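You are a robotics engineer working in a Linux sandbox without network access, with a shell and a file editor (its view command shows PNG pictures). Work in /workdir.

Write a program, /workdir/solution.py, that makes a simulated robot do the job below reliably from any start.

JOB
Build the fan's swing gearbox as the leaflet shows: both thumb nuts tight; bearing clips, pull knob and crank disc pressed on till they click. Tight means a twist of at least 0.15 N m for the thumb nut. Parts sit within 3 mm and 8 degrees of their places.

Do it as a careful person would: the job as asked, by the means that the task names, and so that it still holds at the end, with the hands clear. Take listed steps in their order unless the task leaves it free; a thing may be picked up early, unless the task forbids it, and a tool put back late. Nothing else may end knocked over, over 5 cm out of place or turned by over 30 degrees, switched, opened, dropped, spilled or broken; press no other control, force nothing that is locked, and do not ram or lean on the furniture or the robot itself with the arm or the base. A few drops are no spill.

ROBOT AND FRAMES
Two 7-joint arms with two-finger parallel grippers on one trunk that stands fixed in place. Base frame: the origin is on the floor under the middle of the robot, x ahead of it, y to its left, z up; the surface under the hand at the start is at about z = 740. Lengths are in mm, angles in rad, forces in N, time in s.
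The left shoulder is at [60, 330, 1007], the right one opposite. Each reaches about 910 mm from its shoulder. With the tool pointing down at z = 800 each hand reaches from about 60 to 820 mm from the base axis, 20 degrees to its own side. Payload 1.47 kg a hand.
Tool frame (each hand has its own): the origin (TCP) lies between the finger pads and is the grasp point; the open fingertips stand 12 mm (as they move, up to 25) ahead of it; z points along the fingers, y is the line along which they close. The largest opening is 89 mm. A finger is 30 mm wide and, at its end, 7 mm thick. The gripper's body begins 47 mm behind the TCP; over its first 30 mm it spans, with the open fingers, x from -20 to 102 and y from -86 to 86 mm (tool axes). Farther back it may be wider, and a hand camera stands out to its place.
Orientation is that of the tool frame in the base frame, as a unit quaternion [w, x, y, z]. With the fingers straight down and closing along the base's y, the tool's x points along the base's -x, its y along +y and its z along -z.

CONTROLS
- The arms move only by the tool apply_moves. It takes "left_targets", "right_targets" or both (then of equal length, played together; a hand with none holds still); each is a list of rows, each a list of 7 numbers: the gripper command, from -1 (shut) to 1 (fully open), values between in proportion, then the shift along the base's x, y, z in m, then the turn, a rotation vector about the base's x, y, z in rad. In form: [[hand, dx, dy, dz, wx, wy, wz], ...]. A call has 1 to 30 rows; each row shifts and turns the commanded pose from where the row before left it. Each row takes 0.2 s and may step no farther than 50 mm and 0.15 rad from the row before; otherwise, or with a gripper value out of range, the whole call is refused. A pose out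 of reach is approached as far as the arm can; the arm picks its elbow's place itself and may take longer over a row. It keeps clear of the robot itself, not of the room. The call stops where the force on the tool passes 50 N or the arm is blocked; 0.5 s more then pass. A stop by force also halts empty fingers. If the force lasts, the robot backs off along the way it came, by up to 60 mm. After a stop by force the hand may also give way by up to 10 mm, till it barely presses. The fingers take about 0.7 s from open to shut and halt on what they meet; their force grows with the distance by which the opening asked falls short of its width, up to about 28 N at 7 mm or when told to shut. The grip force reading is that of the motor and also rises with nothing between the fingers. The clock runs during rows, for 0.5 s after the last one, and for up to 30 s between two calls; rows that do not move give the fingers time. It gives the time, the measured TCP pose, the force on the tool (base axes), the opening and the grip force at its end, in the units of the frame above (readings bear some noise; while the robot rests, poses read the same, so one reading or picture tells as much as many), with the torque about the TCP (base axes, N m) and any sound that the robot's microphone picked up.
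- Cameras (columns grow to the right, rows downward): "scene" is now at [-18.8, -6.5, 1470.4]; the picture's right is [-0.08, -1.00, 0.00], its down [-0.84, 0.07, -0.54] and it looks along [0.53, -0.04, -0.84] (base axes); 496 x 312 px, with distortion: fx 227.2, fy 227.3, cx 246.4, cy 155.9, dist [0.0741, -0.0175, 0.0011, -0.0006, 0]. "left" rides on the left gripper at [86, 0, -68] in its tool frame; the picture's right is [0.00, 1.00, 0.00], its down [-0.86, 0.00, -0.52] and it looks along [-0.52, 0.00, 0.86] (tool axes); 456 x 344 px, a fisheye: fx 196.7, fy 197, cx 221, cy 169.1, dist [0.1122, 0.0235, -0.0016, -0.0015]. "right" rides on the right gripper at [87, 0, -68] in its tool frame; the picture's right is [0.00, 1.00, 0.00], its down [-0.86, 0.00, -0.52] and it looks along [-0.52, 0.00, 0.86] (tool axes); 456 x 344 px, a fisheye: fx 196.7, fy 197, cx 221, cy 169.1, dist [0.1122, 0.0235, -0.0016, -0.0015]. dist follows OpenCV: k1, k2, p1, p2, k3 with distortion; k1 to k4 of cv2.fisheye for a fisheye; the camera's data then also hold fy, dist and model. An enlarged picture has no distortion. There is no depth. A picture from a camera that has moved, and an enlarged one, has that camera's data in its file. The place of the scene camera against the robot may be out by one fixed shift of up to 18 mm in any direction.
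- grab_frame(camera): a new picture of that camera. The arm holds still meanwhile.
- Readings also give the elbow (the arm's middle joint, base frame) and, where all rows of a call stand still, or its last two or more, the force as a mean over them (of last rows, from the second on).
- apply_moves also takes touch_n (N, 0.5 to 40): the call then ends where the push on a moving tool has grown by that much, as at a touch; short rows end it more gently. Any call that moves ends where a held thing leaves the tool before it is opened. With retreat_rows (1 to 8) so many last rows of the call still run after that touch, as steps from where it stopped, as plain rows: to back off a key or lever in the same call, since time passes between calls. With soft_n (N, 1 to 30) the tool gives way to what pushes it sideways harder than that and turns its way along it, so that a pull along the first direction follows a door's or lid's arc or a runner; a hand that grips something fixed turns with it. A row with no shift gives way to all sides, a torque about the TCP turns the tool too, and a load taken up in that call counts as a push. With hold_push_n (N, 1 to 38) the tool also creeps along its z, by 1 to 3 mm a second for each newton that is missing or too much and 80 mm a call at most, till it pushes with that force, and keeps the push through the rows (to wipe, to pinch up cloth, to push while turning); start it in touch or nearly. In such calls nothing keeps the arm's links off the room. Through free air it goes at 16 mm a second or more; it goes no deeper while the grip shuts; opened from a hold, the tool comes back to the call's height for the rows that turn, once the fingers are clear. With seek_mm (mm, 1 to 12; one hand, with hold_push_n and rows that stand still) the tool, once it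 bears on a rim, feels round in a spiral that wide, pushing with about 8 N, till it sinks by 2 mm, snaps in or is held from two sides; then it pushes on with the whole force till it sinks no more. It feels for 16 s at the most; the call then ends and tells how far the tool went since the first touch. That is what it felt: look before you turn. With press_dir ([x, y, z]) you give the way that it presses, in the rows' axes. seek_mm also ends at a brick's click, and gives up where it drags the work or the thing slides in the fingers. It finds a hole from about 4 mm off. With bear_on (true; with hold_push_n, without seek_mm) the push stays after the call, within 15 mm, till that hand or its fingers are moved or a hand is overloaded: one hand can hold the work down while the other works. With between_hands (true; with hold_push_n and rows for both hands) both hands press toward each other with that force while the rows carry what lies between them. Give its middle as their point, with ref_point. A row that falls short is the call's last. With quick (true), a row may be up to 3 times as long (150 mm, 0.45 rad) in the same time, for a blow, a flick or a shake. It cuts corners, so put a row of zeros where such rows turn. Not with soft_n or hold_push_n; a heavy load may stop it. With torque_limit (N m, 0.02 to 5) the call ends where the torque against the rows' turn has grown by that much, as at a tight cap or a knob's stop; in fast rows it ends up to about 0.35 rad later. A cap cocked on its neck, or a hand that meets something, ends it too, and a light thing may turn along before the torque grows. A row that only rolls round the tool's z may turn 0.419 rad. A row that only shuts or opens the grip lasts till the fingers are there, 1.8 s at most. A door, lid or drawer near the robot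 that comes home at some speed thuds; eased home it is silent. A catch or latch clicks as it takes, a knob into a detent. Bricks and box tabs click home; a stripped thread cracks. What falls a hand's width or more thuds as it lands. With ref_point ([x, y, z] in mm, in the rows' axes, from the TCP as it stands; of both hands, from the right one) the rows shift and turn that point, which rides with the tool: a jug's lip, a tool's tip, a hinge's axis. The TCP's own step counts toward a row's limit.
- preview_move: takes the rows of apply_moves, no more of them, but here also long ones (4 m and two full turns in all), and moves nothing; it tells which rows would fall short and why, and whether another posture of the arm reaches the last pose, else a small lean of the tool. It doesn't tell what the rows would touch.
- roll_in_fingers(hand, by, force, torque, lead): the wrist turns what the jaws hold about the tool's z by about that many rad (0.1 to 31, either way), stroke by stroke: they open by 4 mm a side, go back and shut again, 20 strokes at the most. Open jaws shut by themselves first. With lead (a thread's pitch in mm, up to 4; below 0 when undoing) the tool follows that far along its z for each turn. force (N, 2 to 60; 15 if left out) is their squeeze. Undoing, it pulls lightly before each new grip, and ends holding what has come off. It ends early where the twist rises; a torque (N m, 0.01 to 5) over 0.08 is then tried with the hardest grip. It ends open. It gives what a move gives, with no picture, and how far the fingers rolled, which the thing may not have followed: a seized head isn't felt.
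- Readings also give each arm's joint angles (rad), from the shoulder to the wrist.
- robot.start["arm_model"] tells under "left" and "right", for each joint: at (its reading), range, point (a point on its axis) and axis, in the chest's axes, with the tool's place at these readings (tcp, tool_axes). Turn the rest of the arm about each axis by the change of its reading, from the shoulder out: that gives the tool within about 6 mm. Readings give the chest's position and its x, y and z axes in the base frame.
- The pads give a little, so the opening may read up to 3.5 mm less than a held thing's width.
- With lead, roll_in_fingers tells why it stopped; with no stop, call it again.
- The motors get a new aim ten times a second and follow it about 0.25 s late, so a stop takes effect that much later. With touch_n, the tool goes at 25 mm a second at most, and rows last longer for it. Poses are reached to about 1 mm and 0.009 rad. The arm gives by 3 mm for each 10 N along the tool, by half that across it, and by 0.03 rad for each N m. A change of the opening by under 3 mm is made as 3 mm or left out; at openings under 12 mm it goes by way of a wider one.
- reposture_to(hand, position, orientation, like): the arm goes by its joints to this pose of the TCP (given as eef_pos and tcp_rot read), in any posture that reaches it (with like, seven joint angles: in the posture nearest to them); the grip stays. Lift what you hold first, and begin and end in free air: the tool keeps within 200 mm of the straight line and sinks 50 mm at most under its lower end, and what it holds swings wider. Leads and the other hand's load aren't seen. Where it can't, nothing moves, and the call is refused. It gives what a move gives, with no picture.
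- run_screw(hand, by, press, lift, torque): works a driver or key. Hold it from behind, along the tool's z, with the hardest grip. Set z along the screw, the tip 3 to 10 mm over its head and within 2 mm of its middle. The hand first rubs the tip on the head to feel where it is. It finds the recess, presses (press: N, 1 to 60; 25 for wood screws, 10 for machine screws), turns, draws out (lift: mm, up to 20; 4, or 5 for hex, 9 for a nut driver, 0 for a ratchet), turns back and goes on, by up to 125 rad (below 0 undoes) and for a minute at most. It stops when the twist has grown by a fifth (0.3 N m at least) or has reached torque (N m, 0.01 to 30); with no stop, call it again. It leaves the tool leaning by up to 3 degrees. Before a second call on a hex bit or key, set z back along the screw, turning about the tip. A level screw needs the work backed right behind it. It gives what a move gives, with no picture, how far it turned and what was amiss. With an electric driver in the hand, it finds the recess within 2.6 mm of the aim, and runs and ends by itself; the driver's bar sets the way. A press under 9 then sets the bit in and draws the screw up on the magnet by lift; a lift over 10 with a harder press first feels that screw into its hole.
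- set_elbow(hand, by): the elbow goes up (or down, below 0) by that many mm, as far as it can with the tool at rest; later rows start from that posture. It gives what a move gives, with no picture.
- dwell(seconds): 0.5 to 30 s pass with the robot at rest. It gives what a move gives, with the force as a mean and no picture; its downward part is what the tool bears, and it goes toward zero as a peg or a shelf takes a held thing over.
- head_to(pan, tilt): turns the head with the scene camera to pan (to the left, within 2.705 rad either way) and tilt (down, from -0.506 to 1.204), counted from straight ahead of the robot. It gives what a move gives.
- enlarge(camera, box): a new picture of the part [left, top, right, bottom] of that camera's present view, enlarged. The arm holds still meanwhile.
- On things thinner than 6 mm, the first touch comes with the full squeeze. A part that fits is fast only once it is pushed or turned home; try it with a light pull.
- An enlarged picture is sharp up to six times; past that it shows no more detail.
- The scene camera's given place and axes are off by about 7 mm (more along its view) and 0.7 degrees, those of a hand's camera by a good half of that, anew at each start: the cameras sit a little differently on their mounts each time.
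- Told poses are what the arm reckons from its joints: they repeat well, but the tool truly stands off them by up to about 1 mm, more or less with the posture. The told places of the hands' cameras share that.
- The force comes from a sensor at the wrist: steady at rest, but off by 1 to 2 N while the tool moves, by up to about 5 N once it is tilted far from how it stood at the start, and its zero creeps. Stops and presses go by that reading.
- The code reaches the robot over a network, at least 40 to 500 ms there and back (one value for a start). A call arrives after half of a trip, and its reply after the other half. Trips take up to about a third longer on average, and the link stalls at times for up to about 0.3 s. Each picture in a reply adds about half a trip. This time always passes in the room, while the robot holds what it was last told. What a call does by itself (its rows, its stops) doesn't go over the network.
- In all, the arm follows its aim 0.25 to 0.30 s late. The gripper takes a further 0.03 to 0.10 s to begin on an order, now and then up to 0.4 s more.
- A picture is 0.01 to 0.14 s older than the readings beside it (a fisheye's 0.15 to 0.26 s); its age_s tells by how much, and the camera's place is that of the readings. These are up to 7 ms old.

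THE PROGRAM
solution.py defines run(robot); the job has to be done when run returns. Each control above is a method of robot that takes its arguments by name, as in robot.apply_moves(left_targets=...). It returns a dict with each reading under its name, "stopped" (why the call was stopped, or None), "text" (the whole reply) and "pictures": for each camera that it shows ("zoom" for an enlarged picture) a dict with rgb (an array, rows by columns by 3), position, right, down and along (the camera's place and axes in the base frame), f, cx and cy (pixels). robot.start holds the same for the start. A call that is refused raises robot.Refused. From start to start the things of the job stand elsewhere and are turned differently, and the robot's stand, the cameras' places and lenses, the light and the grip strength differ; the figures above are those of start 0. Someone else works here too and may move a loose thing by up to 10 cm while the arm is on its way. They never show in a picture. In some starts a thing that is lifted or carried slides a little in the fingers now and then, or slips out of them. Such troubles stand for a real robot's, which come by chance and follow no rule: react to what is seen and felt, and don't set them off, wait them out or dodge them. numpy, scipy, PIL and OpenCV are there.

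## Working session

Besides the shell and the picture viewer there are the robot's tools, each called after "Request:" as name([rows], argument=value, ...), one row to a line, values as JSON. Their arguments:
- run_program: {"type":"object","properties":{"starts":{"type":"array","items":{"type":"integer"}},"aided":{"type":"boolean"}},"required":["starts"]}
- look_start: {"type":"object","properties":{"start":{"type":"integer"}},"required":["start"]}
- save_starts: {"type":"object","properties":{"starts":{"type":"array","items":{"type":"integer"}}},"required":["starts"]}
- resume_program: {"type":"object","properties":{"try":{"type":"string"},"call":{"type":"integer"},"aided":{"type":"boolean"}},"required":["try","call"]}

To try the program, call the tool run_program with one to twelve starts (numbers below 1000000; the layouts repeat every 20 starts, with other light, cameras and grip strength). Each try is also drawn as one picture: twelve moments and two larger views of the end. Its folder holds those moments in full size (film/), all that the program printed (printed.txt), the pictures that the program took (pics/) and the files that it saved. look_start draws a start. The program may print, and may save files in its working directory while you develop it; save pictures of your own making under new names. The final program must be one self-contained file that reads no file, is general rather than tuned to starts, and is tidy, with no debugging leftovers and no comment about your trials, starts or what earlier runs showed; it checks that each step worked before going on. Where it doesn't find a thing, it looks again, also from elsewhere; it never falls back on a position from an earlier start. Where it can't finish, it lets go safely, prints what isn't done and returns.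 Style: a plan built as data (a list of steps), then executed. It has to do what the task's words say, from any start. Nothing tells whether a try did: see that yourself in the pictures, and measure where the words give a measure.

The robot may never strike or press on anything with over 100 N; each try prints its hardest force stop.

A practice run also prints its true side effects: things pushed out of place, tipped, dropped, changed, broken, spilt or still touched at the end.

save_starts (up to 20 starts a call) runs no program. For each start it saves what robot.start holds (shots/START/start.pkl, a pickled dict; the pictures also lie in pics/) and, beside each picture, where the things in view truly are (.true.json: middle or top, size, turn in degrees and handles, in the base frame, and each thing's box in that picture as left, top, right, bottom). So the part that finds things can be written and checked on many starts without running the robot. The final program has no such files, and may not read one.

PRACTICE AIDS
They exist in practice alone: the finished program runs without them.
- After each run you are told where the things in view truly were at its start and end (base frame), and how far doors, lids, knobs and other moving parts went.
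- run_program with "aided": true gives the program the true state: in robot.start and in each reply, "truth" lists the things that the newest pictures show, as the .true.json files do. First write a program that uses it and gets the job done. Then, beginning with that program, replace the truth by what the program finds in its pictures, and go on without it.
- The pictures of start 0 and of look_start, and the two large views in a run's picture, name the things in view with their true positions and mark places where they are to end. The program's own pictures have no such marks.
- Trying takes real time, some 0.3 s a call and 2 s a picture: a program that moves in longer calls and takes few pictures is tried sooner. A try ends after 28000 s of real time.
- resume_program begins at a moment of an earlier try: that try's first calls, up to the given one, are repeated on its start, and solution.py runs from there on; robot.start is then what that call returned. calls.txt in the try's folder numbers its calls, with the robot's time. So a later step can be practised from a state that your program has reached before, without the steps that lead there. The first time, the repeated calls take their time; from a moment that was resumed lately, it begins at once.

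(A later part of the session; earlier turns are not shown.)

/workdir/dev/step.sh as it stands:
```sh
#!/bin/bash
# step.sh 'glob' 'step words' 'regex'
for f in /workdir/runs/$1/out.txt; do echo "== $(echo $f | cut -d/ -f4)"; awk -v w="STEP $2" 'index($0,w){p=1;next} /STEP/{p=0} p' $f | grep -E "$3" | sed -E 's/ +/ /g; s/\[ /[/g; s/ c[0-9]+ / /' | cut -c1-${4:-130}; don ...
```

```bash
cd /workdir && dev/step.sh '037*251' 'put on the cover' '.' 200 | head -90
```

```text
== 037_start251
1179 v164 grasp gear cover 0.50 right w59 o73 pitch -0 tip [0. 0. 11.3] tool [525.6 -211.3 780.8] yaw 104 tilt -0 3.1s
1198 v165 track glance gear cover at [525.9 -211.3 761.8] lean 0 yaw -256.5 err [0.9 -0.3 0.8] ev [0.96 0.98 540.95] moved [0.29 -0.02 0. ]
1205 v165 feel free tips [210.8 87. 31. ] miss [0.4 0.3 -0.6] F [0.6 0.4 -0.1]
1205 v166 track glance gear cover at [525.5 -211.3 761.8] lean 0 yaw -256.5 err [0.5 -0.3 0.8] ev [0.9 0.91 698.7 ] moved [-0.41 0. 0. ]
1207 v166 feel free tips [210.9 86.1 15.1] miss [-0.1 0.2 -0.2] F [0.4 -0.1 0.1]
1209 v166 opening 59.2 asked 52 N 27.9
1212 v167 load [0.2 0.1 0.2] pitch 0.3 [0.69 0.72 445.06] err [-0.2 -0.5 0.8]
1212 v167 goal [437.4 -1.2 794.6] yaw -90 tilt -0 lean 0 0.0s
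1219 v168 track glance gearbox at [436.7 -0.2 776. ] lean 0 yaw -89.5 err ? ev [0.64 0.45 2953.05] moved [-0.8 0.65 0.02]
1223 v169 load [-1.1 -0.2 -1.8] pitch -7.1 [0.61 0.32 407.1 ] err [0.2 -0.8 8.9]
1229 v169 feel TOUCH part [0.4 1.1 60.8] low 47.3 miss [1.2 -0.5 9.2] F [0.5 -0.4 -0.1]
1229 v169 PRINT Trying to put on the cover: something is in the way of the hand.
1240 v170 track review gearbox at [436.9 -0.2 776. ] lean 0 yaw -89.4 err ? ev [0.62 0.43 3071.63] moved [0.18 -0.01 0. ]
1240 v170 track review thumb nut at [331.6 -2.9 754.4] lean 0 yaw -143.7 err [0.6 0.1 0.4] ev [0.75 0.85 115.12] moved [0.54 0.43 0. ]
1240 v170 track review thumb nut at [317. 79.1 754.4] lean 0 yaw -56.7 err [0. 0.1 0.4] ev [0.71 0.85 180.19] moved [0.06 0.06 0. ]
1240 v170 goal [461.5 -200.9 778.8] yaw 135 tilt 7 lean 0 0.0s
1252 v170 feel TOUCH part [201.1 23.7 30.4] low 17.0 miss [-0. 0.8 3.1] F [0.2 0.4 0.5]
1252 v170 PRINT Trying to make a fresh start: something is in the way of the hand.
1252 v170 goal [437. -1.6 792.8] yaw -89 tilt 7 lean 0 0.0s
1261 v171 track glance gearbox at [436.4 -0.5 776. ] lean 0 yaw -89.5 err ? ev [0.64 0.47 2943.78] moved [-0.49 -0.34 0.03]
1265 v172 load [0.2 -0.1 0.2] pitch -0.0 [0.49 0.59 407.13] err [-0.2 -1.9 9.5]
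1268 v172 feel TOUCH part [-0.3 0.5 62. ] low 48.6 miss [0.6 0.3 10.4] F [0.5 -0.1 0.1]
1268 v172 PRINT Trying to put on the cover: something is in the way of the hand.
1274 v173 track review gearbox at [436.9 -0.3 776. ] lean 0 yaw -89.4 err ? ev [0.62 0.43 3072.21] moved [0.47 0.23 0. ]
1274 v173 track review thumb nut at [331.6 -3. 754.4] lean 0 yaw -143.7 err [0.6 -0. 0.4] ev [0.83 0.89 78.33] moved [0.55 0.31 0. ]
1274 v173 track review thumb nut at [317. 79. 754.4] lean 0 yaw -56.7 err [0. -0. 0.4] ev [0.7 0.87 180.01] moved [0.07 -0.03 0. ]
1274 v173 goal [464.2 -202.4 779. ] yaw -30 tilt 7 lean 0 0.0s
1286 v173 feel TOUCH part [201.3 24.5 30.1] low 16.5 miss [0.7 0.5 2.8] F [0.2 -0.2 0.3]
1286 v173 PRINT Trying to make a fresh start: something is in the way of the hand.
1286 v173 goal [437.1 -1.9 793. ] yaw -89 tilt 7 lean 0 0.0s
1291 v174 track glance gearbox at [436.9 -0.5 776. ] lean 0 yaw -89.5 err ? ev [0.64 0.46 2954.97] moved [0.03 -0.15 0.06]
1297 v175 load [0.2 -0.1 0.2] pitch -0.1 [0.5 0.58 412.77] err [0.4 -2.5 9.7]
1301 v175 feel TOUCH part [-0.4 -0.4 62.3] low 48.7 miss [-0.4 0.4 10.6] F [0.5 0. -1. ]
1301 v175 PRINT Trying to put on the cover: something is in the way of the hand.
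1309 v176 track review gearbox at [436.8 0. 776. ] lean 0 yaw -89.4 err ? ev [0.62 0.43 3070.16] moved [-0.09 0.5 0. ]
1309 v176 track review thumb nut at [331.5 -2.8 754.4] lean 0 yaw -143.7 err [0.5 0.2 0.4] ev [0.81 0.89 107.58] moved [0.47 0.59 0. ]
1309 v176 track review thumb nut at [317. 79.3 754.4] lean 0 yaw -56.7 err [-0. 0.3 0.4] ev [0.7 0.85 179.85] moved [-0. 0.24 0. ]
1309 v176 goal [461.1 -200.7 779.1] yaw 135 tilt 7 lean 0 0.0s
1322 v176 feel TOUCH part [201.9 23.8 30. ] low 16.2 miss [-0.2 0.1 2.7] F [0.6 0.2 0.8]
1322 v176 PRINT Trying to make a fresh start: something is in the way of the hand.
1322 v176 goal [437.2 -1.8 793.2] yaw -89 tilt 7 lean 0 0.0s
1328 v177 track glance gearbox at [436.9 -0.3 776. ] lean 0 yaw -89.5 err ? ev [0.64 0.45 2952.01] moved [0.12 -0.35 0.06]
1332 v178 load [0.2 -0.1 0.2] pitch -0.1 [0.47 0.56 384.86] err [0.2 -1.7 9.7]
1336 v178 feel TOUCH part [-0.7 0.4 61.5] low 48.0 miss [0.4 0.7 9.9] F [0.5 0. -0.8]
1336 v178 PRINT Trying to put on the cover: something is in the way of the hand.
1344 v179 track review gearbox at [436.8 -0. 776. ] lean 0 yaw -89.4 err ? ev [0.62 0.44 3074.76] moved [-0.15 0.3 0. ]
1344 v179 track review thumb nut at [331.6 -2.8 754.4] lean 0 yaw -143.7 err [0.6 0.2 0.4] ev [0.79 0.89 115.03] moved [0.53 0.57 0. ]
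1344 v179 track review thumb nut at [317. 79.1 754.4] lean 0 yaw -56.7 err [0. 0.1 0.4] ev [0.68 0.85 180.21] moved [0.08 0.12 0. ]
1344 v179 goal [463.8 -200. 779.4] yaw 45 tilt 7 lean 0 0.0s
1360 v179 feel TOUCH part [201.3 24.3 29.3] low 15.9 miss [0.4 0.8 2. ] F [0.1 -0.3 0.1]
1360 v179 PRINT Trying to make a fresh start: something is in the way of the hand.
1360 v179 goal [437.2 -2.1 793.4] yaw -89 tilt 7 lean 0 0.0s
1371 v180 track glance gearbox at [436.7 -0.3 776. ] lean 0 yaw -89.5 err ? ev [0.64 0.47 2940.32] moved [-0.08 -0.28 0.03]
1375 v181 load [-0.3 -0.1 -0.3] pitch -0.0 [0.47 0.55 384.97] err [-0. -2.3 9.4]
1379 v181 feel TOUCH part [0.3 0.6 61.4] low 48.0 miss [0.6 -0.3 9.8] F [0.5 -0.2 0.3]
1379 v181 PRINT Trying to put on the cover: something is in the way of the hand.
1387 v182 track review gearbox at [436.8 -0.1 776. ] lean 0 yaw -89.4 err ? ev [0.62 0.43 3067.45] moved [0.13 0.18 0. ]
1387 v182 track review thumb nut at [331.6 -2.9 754.4] lean 0 yaw -143.7 err [0.6 0.1 0.4] ev [0.77 0.89 114.97] moved [0.57 0.49 0. ]
1387 v182 track review thumb nut at [317. 79.1 754.4] lean 0 yaw -56.7 err [0. 0.1 0.4] ev [0.7 0.83 179.89] moved [0.06 0.05 0. ]
1387 v182 goal [461. -200.8 779.1] yaw 135 tilt 7 lean 0 0.0s
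1400 v182 feel TOUCH part [202.4 24.3 29.9] low 16.3 miss [0.5 -0.6 2.6] F [0.4 0. 0. ]
1400 v182 PRINT Trying to make a fresh start: something is in the way of the hand.
1400 v182 goal [437.3 -1.9 793.1] yaw -89 tilt 7 lean 0 0.0s
1406 v183 track glance gearbox at [436.9 -0.6 776. ] lean 0 yaw -89.5 err ? ev [0.64 0.47 2946.49] moved [0.08 -0.46 0.01]
1409 v184 load [0.1 -0.1 0.1] pitch -0.1 [0.41 0.47 338.31] err [0.1 -1.9 10. ]
1413 v184 feel TOUCH part [-0. 0.1 62. ] low 48.5 miss [0.1 -0. 10.3] F [0.4 -0.6 -0.7]
1413 v184 PRINT Trying to put on the cover: something is in the way of the hand.
1421 v185 track review gearbox at [437. -0.1 776. ] lean 0 yaw -89.4 err ? ev [0.62 0.43 3065.61] moved [0.14 0.44 0. ]
1421 v185 track review thumb nut at [331.7 -2.9 754.4] lean 0 yaw -143.7 err [0.7 0.1 0.4] ev [0.79 0.88 115.05] moved [0.71 0.41 0. ]
1421 v185 track review thumb nut at [317.1 79. 754.4] lean 0 yaw -56.7 err [0.1 -0. 0.4] ev [0.72 0.83 180.1 ] moved [0.18 -0.03 0. ]
1421 v185 goal [460.9 -202.9 779.2] yaw -165 tilt 7 lean 0 0.0s
1431 v185 feel TOUCH part [202.1 23.2 30.3] low 16.4 miss [-0.4 -0.1 2.9] F [0.2 -0.3 -1.1]
1431 v185 PRINT Trying to make a fresh start: something is in the way of the hand.
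1431 v185 goal [437.7 -2.1 793.2] yaw -89 tilt 7 lean 0 0.0s
1436 v186 track glance gearbox at [437. -0.5 776. ] lean 0 yaw -89.5 err ? ev [0.64 0.47 2945.37] moved [-0.02 -0.41 0.04]
1442 v187 load [-0.1 0. -0.1] pitch -0.1 [0.41 0.46 338.33] err [-0.3 -2. 9.6]
1446 v187 feel TOUCH part [-0.1 0.1 61.4] low 48.0 miss [0.1 0.1 9.8] F [0.2 -1. -0.3]
1446 v187 PRINT Trying to put on the cover: something is in the way of the hand.
1454 v188 track review gearbox at [437.1 -0.2 776. ] lean 0 yaw -89.4 err ? ev [0.62 0.42 3070.14] moved [0.09 0.34 0. ]
1454 v188 track review thumb nut at [331.8 -3. 754.4] lean 0 yaw -143.7 err [0.8 0. 0.4] ev [0.8 0.89 111.37] moved [0.81 0.36 0. ]
1454 v188 track review thumb nut at [317.3 78.9 754.4] lean 0 yaw -56.7 err [0.3 -0.1 0.4] ev [0.7 0.85 180.43] moved [0.37 -0.08 0. ]
1454 v188 goal [460.9 -200.9 779.1] yaw 135 tilt 7 lean 0 0.0s
1467 v188 feel TOUCH part [201.6 23.3 29.2] low 15.8 miss [-0.2 0.3 1.9] F [0.7 -0.4 0.1]
1467 v188 PRINT Trying to make a fresh start: something is in the way of the hand.
1467 v188 goal [437.7 -2. 793.1] yaw -89 tilt 7 lean 0 0.0s
1475 v189 track glance gearbox at [437. -0.7 776. ] lean 0 yaw -89.5 err ? ev [0.64 0.47 2953.63] moved [-0.09 -0.48 0.03]
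1479 v190 load [-0.1 -0. -0.1] pitch -0.0 [0.37 0.46 338.43] err [-0.3 -2.4 9.6]
1483 v190 feel TOUCH part [0.2 -0.6 61.7] low 47.8 miss [-0.6 -0.4 10. ] F [0.4 0. -1.2]
1483 v190 PRINT Trying to put on the cover: something is in the way of the hand.
```

```bash
cd /workdir && cat src/j_fit.py
```

```text
# ---------------------------------------------------------------- fitting the parts

@dataclass(eq=False)
class Seat:
    """Where a part belongs in the case's frame.

    Counted up from there, the part meets its counterpart at mouth, is surely in it below catch, and stays at proud
    until it is pressed or screwed home; the fingers may have to let go of it drop above that. It goes in from play
    off, along the case and across it (0: from anywhere); on a firm counterpart it may be rubbed round rub times as
    far. It counts as seated within the tolerance.
    """
    kind: Kind
    place: tuple
    mouth: float
    catch: float
    proud: float = 0.0
    drop: float = 0.0
    yaw: float = 0.0
    play: tuple = (1.6, 1.6)
    rub: float = 0.0
    tolerance: float = 2.5

    def pose(self, height):
        return shift(np.array(self.place) + Z * height) @ turn(Z * self.yaw)


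class Fitter(Scout):
    """Carries out the steps of the job."""

    def __init__(self, robot):
        super().__init__(robot)
        self.failed_picks = []
        self.unchecked = None

    def fit(self, seat):
        """Puts a part in its seat, by way of a free spot on the board if it has to be turned over first."""
        bench = self.bench
        for _ in range(6):
            if self.hand.load:
                self.insert(seat)
            if self.unchecked is seat:
                self.measure(seat)
            if seat in bench.fitted:
                return
            thing = self.find(seat.kind)
            if self.sits(thing, seat):
                bench.forget(thing)
                bench.record(seat, thing)
                return
            grasp = choose_grasp(bench, self.hands, thing, self.seat_goals(seat), self.failed_picks)
            detour = Grasp()
            if grasp.cost > 7:
                detour = choose_grasp(bench, self.hands, thing, resting_goals(bench, seat.kind, thing.middle),
                                      self.failed_picks, grasp.cost - 4 * bool(grasp.hand))
            if detour.hand:
                self.pick(thing, detour)
                self.set_down()
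            elif grasp.hand:
                self.pick(thing, grasp)
            else:
                bench.forget(thing)
                self.last_place = thing.middle
                raise Setback(f"there is no way to grip the {seat.kind.name}")
        raise Setback(f"the {seat.kind.name} does not come to lie so that it can be fitted")

    def seated(self, seat, height=0.0):
        """A seat's part as it would be at a height over its place."""
        return Thing(seat.kind, self.bench.gearbox.pose @ seat.pose(height))

    def seat_goals(self, seat):
        poses = seat.kind.equivalents(self.seated(seat, seat.proud + seat.drop).pose)
        return poses, np.zeros(len(poses))

    def sits(self, thing, seat):
        """Whether a part is in a seat, pressed or screwed home or not."""
        home = self.seated(seat)
        miss = thing.middle - home.middle
        return (norm(miss[:2]) < seat.tolerance and -2 < miss[2] < seat.proud + 2
                and seat.kind.misfit(thing.pose, home.pose) < max(6 * DEG, 2 / seat.kind.shape.reach))

    def pick(self, thing, grasp):
        hand = grasp.hand
        self.use(hand)
        hand.open_to(grasp.opening)
        thing.pose = grasp.part
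        tool = thing.pose @ grasp.hold
        self.failed_picks.append(tool)
        self.spot(thing, thing.middle, tool)
        way_out = unit(Z - tool[:3, 1] * tool[2, 1])
        tips = carry(tool, finger_shape(grasp.opening).points)[:, 2].min()
        over = shift(way_out * (thing.points[:, 2].max() + 4 - tips))
        self.lower_to(over @ thing.pose @ grasp.hold)
        self.glance(thing)
        self.bench.forget(thing)
        tool = thing.pose @ grasp.hold
        if hand.feel_to(tool):
            if gap_between(hand.pose, tool) > 2:
                raise Setback(f"the fingers met something on their way to the {thing.kind.name}")
            hand.follow([shift(Z * 1.2) @ hand.aim])
        hand.open_to(max(grasp.width - 7, 0))
        if not -3.5 < hand.opening - grasp.width < 1.5:
            hand.open_to(grasp.opening)
            raise Setback(f"the fingers did not shut on the {thing.kind.name}")
        hand.load = Thing(thing.kind, inverse(grasp.hold))
        hand.load = hand.load.moved(shift((carry(inverse(hand.pose), thing.middle) - hand.load.middle) * [1, 0, 1]))
        hand.follow(line(hand.aim, shift(way_out * 15) @ hand.aim, 4))
        self.rise()
        self.check_load()
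        self.failed_picks.pop()

    def lower_to(self, tool):
        """Goes over a pose and comes down to it by feel."""
        self.travel(self.raised(tool))
        if gap_between(self.hand.aim, tool) > 0.1 and self.hand.feel_to(tool, stride=5):
            raise Setback("something is in the way of the hand")

    def check_load(self):
        """Measures how the part lies in the fingers, where it may have slid."""
        hand = self.hand
        held = hand.load.moved(hand.pose)
        view = hand.look(held.middle, 2 * held.kind.shape.reach + 25, self.bench.near(held.middle, 45))
        seen = in_fingers(held, view, hand.pose @ shift(Z * (tip_reach(hand.opening) - 5)))
        hand.load = seen.moved(inverse(hand.pose))

    def release(self):
        hand = self.hand
        self.last_place = hand.load.moved(hand.pose).middle
        hand.load = None
        hand.open_to(hand.opening + RELEASE_GAP)
        hand.follow(line(hand.aim, shift(Z * 10) @ hand.aim, 5))
        self.rise()

    def set_down(self):
        """Puts the held part on a free spot of the board, upright if it can, and looks how it has come to lie."""
        hand, kind = self.hand, self.hand.load.kind
        goal = choose_goal(self.bench, hand, resting_goals(self.bench, kind, hand.pose[:3, 3]))
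        self.last_place = goal[:3, 3]
        self.lower_to(shift(Z * 14) @ goal @ inverse(hand.load.pose))
        self.check_load()
        hand.feel_to(shift(-Z * 3) @ goal @ inverse(hand.load.pose), touch=2, stride=2)
        if hand.load.moved(hand.pose).lowest > BOARD_Z + 5.5:
            raise Setback(f"something lies where the {kind.name} was to be put down")
        self.release()
        self.inspect(self.last_place, kind)

    def insert(self, seat):
        """Brings the held part over its seat and lowers it by feel, trying round about if it meets the rim."""
        hand, gearbox = self.hand, self.bench.gearbox
        goal = choose_goal(self.bench, hand, self.seat_goals(seat))
        home = shift(-Z * (seat.proud + seat.drop)) @ inverse(gearbox.pose) @ goal

        def tool(height):
            return gearbox.pose @ shift(Z * height) @ home @ inverse(hand.load.pose)

        def height():
            return hand.pose[2, 3] - tool(0)[2, 3]
        self.spot(gearbox, carry(gearbox.pose, seat.place), tool(0))
        self.travel(self.raised(tool(seat.mouth + 5)))
        self.check_load()
        self.lower_to(tool(seat.mouth + 5))
        self.glance(gearbox, strictness=1.7)
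        self.check_load()
        lowest = seat.proud + seat.drop
        nudges = np.unique(grid((4, 4, 0), 1) * [*seat.play, 0], axis=0) @ gearbox.pose[:3, :3].T
        for nudge in map(shift, sorted(nudges, key=lambda way: norm(way) + 0.3 * abs(way @ hand.pose[:3, 1]))[:13]):
            clear = shift(Z * max(seat.mouth + 3.5 - height(), 0)) @ hand.aim
            hand.follow([clear] + line(clear, nudge @ tool(seat.mouth + 2.5), 5) + [nudge @ tool(seat.mouth + 2.5)])
            hand.feel_to(nudge @ tool(lowest - 2.5), stride=2.5)
            if seat.rub and height() > max(seat.mouth - 3, seat.catch):
                self.rub(seat)
                hand.feel_to(shift(Z * (lowest - 2.5 - height())) @ hand.aim, stride=2.5)
            for twist in np.array([0, 0.05, -0.1, 0.075]) * (seat.kind.round_about is Z):
                if lowest + 1.5 < height() < seat.mouth - 3:
                    axis = carry(hand.aim, hand.load.middle)
                    eased = with_point_at(turn(Z * twist), axis, axis + hand.force * [0.15, 0.15, 0]) @ hand.aim
                    hand.follow([shift(Z) @ eased] * 2)
                    hand.feel_to(shift(Z * (lowest - 1.5 - height())) @ eased, touch=5, stride=2.5)
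            if height() < seat.catch:
                self.bench.record(seat, self.seated(seat, seat.proud))
                self.unchecked = seat
                return self.release()
        raise Setback(f"the {seat.kind.name} does not go into its seat")

    def rub(self, seat):
        """Moves the load round on the rim that it has met, bearing down lightly."""
        hand = self.hand
        angles = np.linspace(0.3, 4 * np.pi, 44)
        ways = np.c_[np.cos(angles), np.sin(angles), 0 * angles] * ramp(angles, -2, 7)[:, None] * [*seat.play, 0]
        ways = seat.rub * ways @ self.bench.gearbox.pose[:3, :3].T
        pressed = shift(-Z * 1.5) @ hand.aim
        hand.follow([pressed] + [shift(way) @ pressed for way in ways] + [pressed])

    def measure(self, seat):
        """Looks whether a part is in its seat, and records how it sits there."""
        bench = self.bench
        self.unchecked = seat
        self.last_place = self.seated(seat).middle
        views = self.views_of(self.last_place, 190 if seat.kind is COVER else 110, (150, 180), ([50, 120],))
        guesses = []
        for part in (None, self.seated(seat)):
            bench.record(seat, part)
            guesses.append(track(bench.gearbox, views, 6, (1, 1, 0.1, 0, 0, 0.03)))
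        gearbox = max(guesses, key=lambda guess: evidence(guess, views)[0])
        if not borne_out(gearbox, views, 0.75):
            raise Setback("the gearbox is not where it was")
        bench.gearbox.pose = gearbox.pose
        bench.record(seat, None)
        self.unchecked = None
        for view in views:
            view.screens.append(bench.gearbox)
        fits = [refine(self.seated(seat, height), views, [0.5, 0.5, 1, 0.03, 0.03, 0.05], 2)
                for height in np.arange(0, seat.proud + 1, 2)]
        seen = max(fits, key=lambda fit: evidence(fit, views)[0])
        edges, colour, _ = evidence(seen, views)
        if not self.sits(seen, seat) or edges < 0.3 or (colour < 0.3 and seat.kind.colour not in ("grey", "white", "black")):
            raise Setback(f"the {seat.kind.name} is not in its seat")
        bench.record(seat, seen)

    def height_in(self, seat):
        """How far a fitted part was last seen to be over its final place."""
        return self.bench.fitted[seat].pose[2, 3] - seat.place[2]

    def reach_over(self, seat, tips, opening):
        """Brings the fingertips, pointing down, to a height over a seat."""
        bench, balls = self.bench, hand_balls(opening)
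        hold = shift(Z * (tips + tip_reach(opening))) @ attitude(0)
        targets = bench.gearbox.pose @ seat.pose(0) @ SPINS, np.zeros(len(SPINS))
        rated = [(*rate_holds(bench, hand, targets, hold[None], np.array([1.0 * (hand is not self.hand)]), balls, COST_LIMIT, 0), hand)
                 for hand in self.hands]
        cost, poses, hand = min(rated, key=lambda choice: choice[0][0])
        if cost[0] > COST_LIMIT:
            raise Setback(f"no hand gets at the {seat.kind.name}")
        local = inverse(bench.gearbox.pose) @ poses[0] @ hold
        self.use(hand)
        hand.open_to(opening)
        self.spot(bench.gearbox, carry(bench.gearbox.pose, seat.place), bench.gearbox.pose @ local)
        self.travel(self.raised(bench.gearbox.pose @ local))
        self.glance(bench.gearbox)
        self.lower_to(bench.gearbox.pose @ local)

    def clicked(self):
        return any("snap" in sound for sound in self.sounds)

    def press(self, seat, face, opening=0.0):
        """Presses a part home with the fingertips on its face, harder and harder till it clicks."""
        self.fit(seat)
        if not self.clicked():
            self.reach_over(seat, face + seat.proud + 4, opening)
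            hand = self.hand
            at_rest = hand.force
            if hand.feel_to(shift(-Z * 8) @ hand.aim, stride=2):
                touching = hand.aim
                for wanted in (10, 17, 24, 30, 36, 40, 42, 42):
                    hand.follow([shift((hand.force - at_rest - Z * wanted) * [0.15, 0.15, 0.3]) @ hand.aim] * 3)
                    if self.clicked() or hand.pose[2, 3] < touching[2, 3] - 5:
                        break
                hand.follow(line(hand.aim, touching, 6) + [shift(Z * 4) @ touching])
            self.rise()
        if not self.clicked():
            self.bench.record(seat, None)
            raise Setback(f"the {seat.kind.name} did not click")
        self.bench.record(seat, self.seated(seat))
        self.sounds.clear()

    def screw_down(self, seat):
        """Spins a nut down its stud, to a little short of the cover."""
        self.fit(seat)
        height = self.height_in(seat)
        if height > 2.7:
            self.reach_over(seat, height + 3, 31)
            for _ in range(2):
                if self.hand.spin(np.pi * min(height - 0.8, 5.6) / NUT_PITCH, NUT_PITCH):
                    break
            self.rise()
            self.measure(seat)
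        if self.height_in(seat) > 2.7:
            raise Setback(f"the {seat.kind.name} is not down yet")

    def tighten(self, seat):
        """Turns a nut on, slowly lest the case turn along, till it bears more than the twist that counts as tight."""
        self.screw_down(seat)
        self.reach_over(seat, 4, 31)
        tight_strokes = 0
        for _ in range(12):
            twist = self.hand.wring(WELL_TIGHT)
            tight_strokes += twist > TIGHT
            if twist > WELL_TIGHT or tight_strokes == 3:
                break
        self.rise()
        self.measure(seat)
        if not tight_strokes:
            raise Setback(f"the {seat.kind.name} is not tight yet")

    def recover(self):
        """After a setback: gets the hand free, looks at what has changed, and puts down a badly held part."""
        hand, gearbox = self.hand, self.bench.gearbox
        before = gearbox.pose
        if hand.slipped:
            self.last_place, hand.slipped = carry(hand.pose, hand.slipped.middle), None
        self.rise()
        if self.last_place is not None:
            self.review(self.last_place)
        if gap_between(before, gearbox.pose) < 3:
            self.bench.record(self.unchecked, None)
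            self.unchecked = None
            if hand.load:
                self.set_down()

    def stand_clear(self):
        """Puts down whatever is still held, and parks the working hand."""
        for _ in range(3):
            with self.trying("stand clear"):
                if self.hand.load:
                    self.rise()
                    self.set_down()
                return self.travel(self.hand.parking)
```

```bash
cd /workdir && cat src/i_crew.py
```

```text
# ---------------------------------------------------------------- getting about and finding things

class Scout:
    """Moves the hands over the table, one at a time, and keeps the bench's record up to date."""

    def __init__(self, robot):
        self.robot = robot
        self.sounds = []
        self.hands = [Hand(robot, side, self.sounds) for side in ("left", "right")]
        self.hand = self.hands[0]
        self.bench = None
        self.surveys = 0
        self.last_place = None

    @contextmanager
    def trying(self, words):
        """Reports a setback, and lets the work go on."""
        try:
            yield
        except (Setback, self.robot.Refused) as setback:
            print(f"Trying to {words}: {setback}.")

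    def get_ready(self):
        """Parks the arms, finds the board and the case, and calibrates the hands' cameras on the case."""
        for hand in self.hands:
            above = upright(hand.aim, max(hand.aim[2, 3], hand.parking[2, 3]))
            hand.move(line(hand.aim, above, 40) + line(above, hand.parking, 45, hand.sweep_to(hand.parking)))
            hand.easy_joints = hand.joints
        self.bench = overview(self.robot)
        for hand in self.hands:
            self.calibrate(hand)
        self.survey()

    def use(self, hand):
        """Makes a hand the working one, and parks the other."""
        if hand is not self.hand:
            self.travel(self.hand.parking)
            self.hand = hand

    def balls(self):
        """The working hand with its load."""
        balls = hand_balls(round(self.hand.opening))
        if self.hand.load:
            points = self.hand.load.points[::3]
            balls = np.r_[balls, np.c_[points, np.zeros(len(points))]]
        return balls

    def cruising_height(self, tool):
        """The height of the TCP at which the hand and its load pass over everything, tilted or not."""
        balls = self.balls()
        tilts = line(upright(tool, tool[2, 3]), tool, 50) + [upright(tool, 0)]
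        return self.bench.tallest() + 12 - min((balls[:, :3] @ pose[2, :3] - balls[:, 3]).min() for pose in tilts)

    def raised(self, tool, extra=0.0):
        return shift(Z * max(self.cruising_height(tool) + extra - tool[2, 3], 0)) @ tool

    def way_to(self, goal):
        """Up, across with the tool pointing down, and down to a goal; the tool tilts only on the spot."""
        hand = self.hand
        if gap_between(hand.aim, goal) < 12:
            return line(hand.aim, goal, 6)
        stride = 25 if hand.load else 45
        for extra in (0, 40, 90, 150, 230):
            start, end = self.raised(hand.aim, extra), self.raised(goal, extra)
            first, last = levelled(start, hand.shoulder), levelled(end, hand.shoulder)
            legs = [line(start, first, stride), line(first, last, stride, hand.sweep_to(last)), line(last, end, stride)]
            if gap_between(start, end) < 1:
                return line(hand.aim, goal, 20)
            if self.bench.clearance(self.balls(), np.array(sum(legs, []))).min() > 0:
                legs = [line(hand.aim, start, 20), *legs, line(end, goal, 20)]
                return [pose for leg in legs for pose in leg + leg[-1:] * (len(leg) > 1)]
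        raise Setback("there is no free way for the hand")

    def travel(self, goal):
        if not self.hand.move(self.way_to(goal)):
            self.hand.untangle()
            if not self.hand.move(self.way_to(goal)):
                self.hand.fall_short(goal)

    def rise(self):
        self.travel(self.raised(self.hand.aim))

    def stations(self, place, heights, aheads):
        """A hand, and tool poses from which its camera, at one of the heights, has a place the given ways ahead."""
        found, rank = [], 0
        for aside, height, ways in itertools.product((0, 0.7, -0.7), heights, aheads):
            for hand in [self.hand] if self.hand.load else self.hands:
                seen = hand.mount[:3, 3] + [[-way, aside * height, height] for way in ways]
                balls = self.balls() if hand is self.hand else hand_balls(round(hand.opening))
                for spin in () if hand.load_hides(seen) else SPINS:
                    poses = [with_point_at(spin @ attitude(0), point, place) for point in seen]
                    cost = max(map(hand.strain, poses))
                    if cost < 4 and self.bench.clearance(balls, np.array(poses), limit=15).min() > 10:
                        cost += 0.3 * rank + 0.3 * abs(hand.sweep_to(poses[0])) + (hand is not self.hand)
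                        found.append((cost, hand, poses))
            if found and min(cost for cost, _, _ in found) < 1.2 + 0.3 * rank:
                break
            rank += bool(found)
        if not found:
            raise Setback("a place is out of the cameras' reach")
        return min(found, key=lambda choice: choice[0])[1:]

    def views_of(self, place, size, heights, aheads, screens=()):
        hand, poses = self.stations(place, heights, aheads)
        self.use(hand)
        views = []
        for pose in poses:
            self.travel(pose)
            views.append(self.look(place, size, screens))
        return views

    def look(self, place, size, screens=()):
        hand = self.hand
        return hand.look(place, size, [*screens] + ([hand.load.moved(hand.pose)] if hand.load else []))

    def wide_view(self, place, size):
        return self.views_of(np.r_[place[:2], BOARD_Z], size, (330, 280), ([100], [60], [170], [240]))[0]

    def calibrate(self, hand):
        """Works out how a hand's camera really sits, from views of the case all round."""
        bench = self.bench
        self.use(hand)
        for height in (135, 165, 150):
            views, cases = [], []
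            for yaw, tilt in ((90, 0), (90, -25), (45, 0), (150, 0), (-150, 0), (-90, 0)):
                pose = shift(bench.gearbox.pose[:3, 3] + Z * height) @ attitude(MIRROR[hand.side][1, 1] * yaw * DEG, tilt * DEG)
                if posture(hand.side, pose)[0] > 3 or bench.clearance(self.balls(), pose, limit=25)[0] < 20:
                    continue
                self.travel(pose)
                view = hand.look(carry(bench.gearbox.pose, Z * 15), 200 if views else 240)
                hand.camera.balance(view)
                case = loose_fit(bench.gearbox, view, np.array([0] if views else [0, 3, -3, 177, 180, 183]) * DEG, 25 if views else 40, 1.0)
                if evidence(case, [view])[0] > 0.55:
                    if not views:
                        self.follow_case(case.pose)
                    views.append(view)
                    cases.append(case)
            if len(views) >= 4:
                correction, case, misfit = hand_eye(views, cases)
                if misfit < 0.45:
                    hand.camera.correction = correction
                    self.follow_case(case)
                    return
        raise CannotFinish(f"the {hand.side} camera does not show the gear case clearly")

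    def follow_case(self, pose):
        """Takes a better sight of the case as one of the board and the leaflet, too."""
        bench = self.bench
        slide = shift((pose[:3, 3] - bench.gearbox.pose[:3, 3]) * [1, 1, 0])
        bench.board, bench.leaflet = bench.board.moved(slide), bench.leaflet.moved(slide)
        bench.gearbox.pose = shift([*pose[:2, 3], BOARD_Z]) @ turn(Z * heading(pose[:3, 0]))

    def survey(self, strictness=1.0):
        """Looks over the whole board, each time from other places, and makes a new list of the loose parts."""
        bench = self.bench
        aside = np.array([np.cos(2.4 * self.surveys), np.sin(2.4 * self.surveys), 0]) * 45 * (self.surveys > 0)
        size = 300 if self.surveys else 240
        self.surveys += 1
        views = []
        for row, y in enumerate(np.linspace(-360, 360, 5)):
            for x in (-150, 0, 150)[::(-1) ** row]:
                with self.trying("look over the board"):
                    views.append(self.wide_view(carry(bench.board.pose, [x, y, 0]) + aside, size))
        board = refine(refine(bench.board, views, [5, 5, 0, 0, 0, 0.02], 14), views, [2, 2, 0, 0, 0, 0.01], 3)
        bench.leaflet = bench.leaflet.moved(board.pose @ inverse(bench.board.pose))
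        bench.board = board
        bench.loose = []
        self.identify(views, strictness)

    def missing(self):
        """The kinds of which a part is neither fitted, nor held, nor known to lie somewhere."""
        known = [thing.kind for thing in [*self.bench.fitted.values(), *self.bench.loose, self.hand.load] if thing]
        return [kind for kind in KINDS if known.count(kind) < kind.number]

    def identify(self, views, strictness=1.0):
        """Takes a close look at whatever in the views may be a missing part."""
        for kind in self.missing():
            for place in sightings(self.bench, kind, views)[:7]:
                if kind in self.missing() and all(thing.distance(place[None], 3)[0] > 2 for thing in self.bench.loose):
                    self.inspect(place, kind, strictness=strictness)

    def inspect(self, place, expected, radius=14, strictness=1.0):
        """Looks closely at a place, and records the missing part that lies there, if any."""
        bench, big = self.bench, expected is COVER
        views = []
        with self.trying(f"look for the {expected.name}"):
            views = self.views_of(place, 250 if big else 62 + 2 * radius, (240, 200) if big else (170,),
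                                  ([20, 90], [5, 55], [70, 140], [120, 190])[:3 + big], bench.near(place, 45))
        if not views:
            return
        for view in views:
            view.disregard(bench.gearbox)
        highest = bench.tallest() if bench.gearbox.distance(place[None], 9)[0] < 8 else BOARD_Z + 6
        found = []
        for kind in sorted(self.missing(), key=lambda kind: kind is not expected):
            middle = views[0].project(place + grid((14, 14, 0), 1.0))[None]
            if kind is expected or (kind is COVER) == big and sample(views[0].map(likeness, kind.colour), middle).mean() > 0.05:
                score, thing = locate(kind, views, place, 80 if big else radius, highest, bench.has_room,
                                      bench.slopes(place))
                if thing and borne_out(thing, views, strictness) and not explained(thing, views, bench.loose):
                    found.append((score, thing))
                    if kind is expected and borne_out(thing, views, 1.3):
                        break
        if found:
            bench.loose.append(highest_scoring(found)[1])

    def review(self, place):
        """Brings the record of all that lies round a place up to date."""
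        bench = self.bench
        view = self.wide_view(place, 300)
        if view.shows(bench.gearbox.middle, 60):
            self.find_gearbox(view)
        for thing in [thing for thing in bench.loose if view.shows(thing.points).all()]:
            if not borne_out(track(thing, [view], 2), [view], 0.7):
                bench.loose.remove(thing)
        self.identify([view])

    def find_gearbox(self, view):
        """Finds the gearbox again in a view or, failing that, in further views of its surroundings."""
        gearbox = self.bench.gearbox
        seen = track(gearbox, [view], 8)
        for aside in (0 * X, 90 * Y, -90 * Y, 80 * X, -80 * X):
            if not borne_out(seen, [view]):
                view = self.wide_view(gearbox.middle + aside, 380)
                seen = level_fit(gearbox.moved(shift(aside)), view, np.arange(-60, 61, 4) * DEG, 120, 2.0)
        if borne_out(seen, [view]):
            gearbox.pose = seen.pose

    def searches(self, kind):
        """Looks for a part ever more widely, and pauses after each look."""
        yield
        if self.last_place is not None:
            yield self.inspect(self.last_place, kind, 22)
            yield self.review(self.last_place)
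        yield self.survey()
        for x in (-54, -18, 18, 54):
            yield self.inspect(carry(self.bench.gearbox.pose, [x, 0, 20]), kind, 26, 0.9)
        for strictness in (0.9, 0.8):
            yield self.survey(strictness)

    def find(self, kind):
        """The nearest loose part of a kind."""
        for _ in self.searches(kind):
            known = [thing for thing in self.bench.loose if thing.kind is kind]
            if known:
                return min(known, key=lambda thing: norm(thing.middle - self.hand.pose[:3, 3]))
        raise CannotFinish(f"the {kind.name} is nowhere in sight")

    def spot(self, thing, place, tool):
        """Finds a thing again, looking down on a place of it with the hand turned about as in a tool pose."""
        hand = self.hand
        self.last_place = place
        level = self.raised(upright(tool, place[2] + 50))
        choices = []
        for yaw, (x, y) in itertools.product((0, 0.7, -0.7, 1.5, -1.5), ((70, 0), (30, 0), (20, 115), (20, -115))):
            pose = with_point_at(turn(Z * yaw) @ level, [x, y, level[2, 3] - place[2]], place)
            if not hand.load_hides(carry(inverse(pose), [place])) and self.bench.clearance(self.balls(), pose)[0] > 3:
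                choices.append((max(hand.strain(pose), 1.5) + 0.3 * len(choices), pose))
        cost, pose = min(choices + [(12, None)], key=lambda choice: choice[0])
        if pose is None:
            raise Setback(f"there is no good view of the {thing.kind.name}")
        self.travel(pose)
        self.bench.gearbox.pose[2, 3] = BOARD_Z
        self.glance(thing, 7, (2, 2, 0, 0, 0, 0.1))

    def glance(self, thing, radius=3, spread=(0.5, 0.5, 0, 0, 0, 0.02), strictness=0.75):
        """Finds a thing again from where the hand is; the new fit is taken if it is borne out so strictly."""
        bench = self.bench
        view = self.look(thing.middle, 1.9 * thing.kind.shape.reach + 30, bench.near(thing.middle, 45, thing))
        if Outline(view, thing).lengths.sum() < 2.5 * thing.kind.shape.reach and radius < 5:
            return
        seen = track(thing, [view], radius, spread + np.r_[Z, 0 * Z] * 0.05 * (thing is bench.gearbox))
        if not borne_out(seen, [view], 0.75):
            bench.forget(thing)
            raise Setback(f"the {thing.kind.name} is not where it was")
        if borne_out(seen, [view], strictness):
            thing.pose = seen.pose
```

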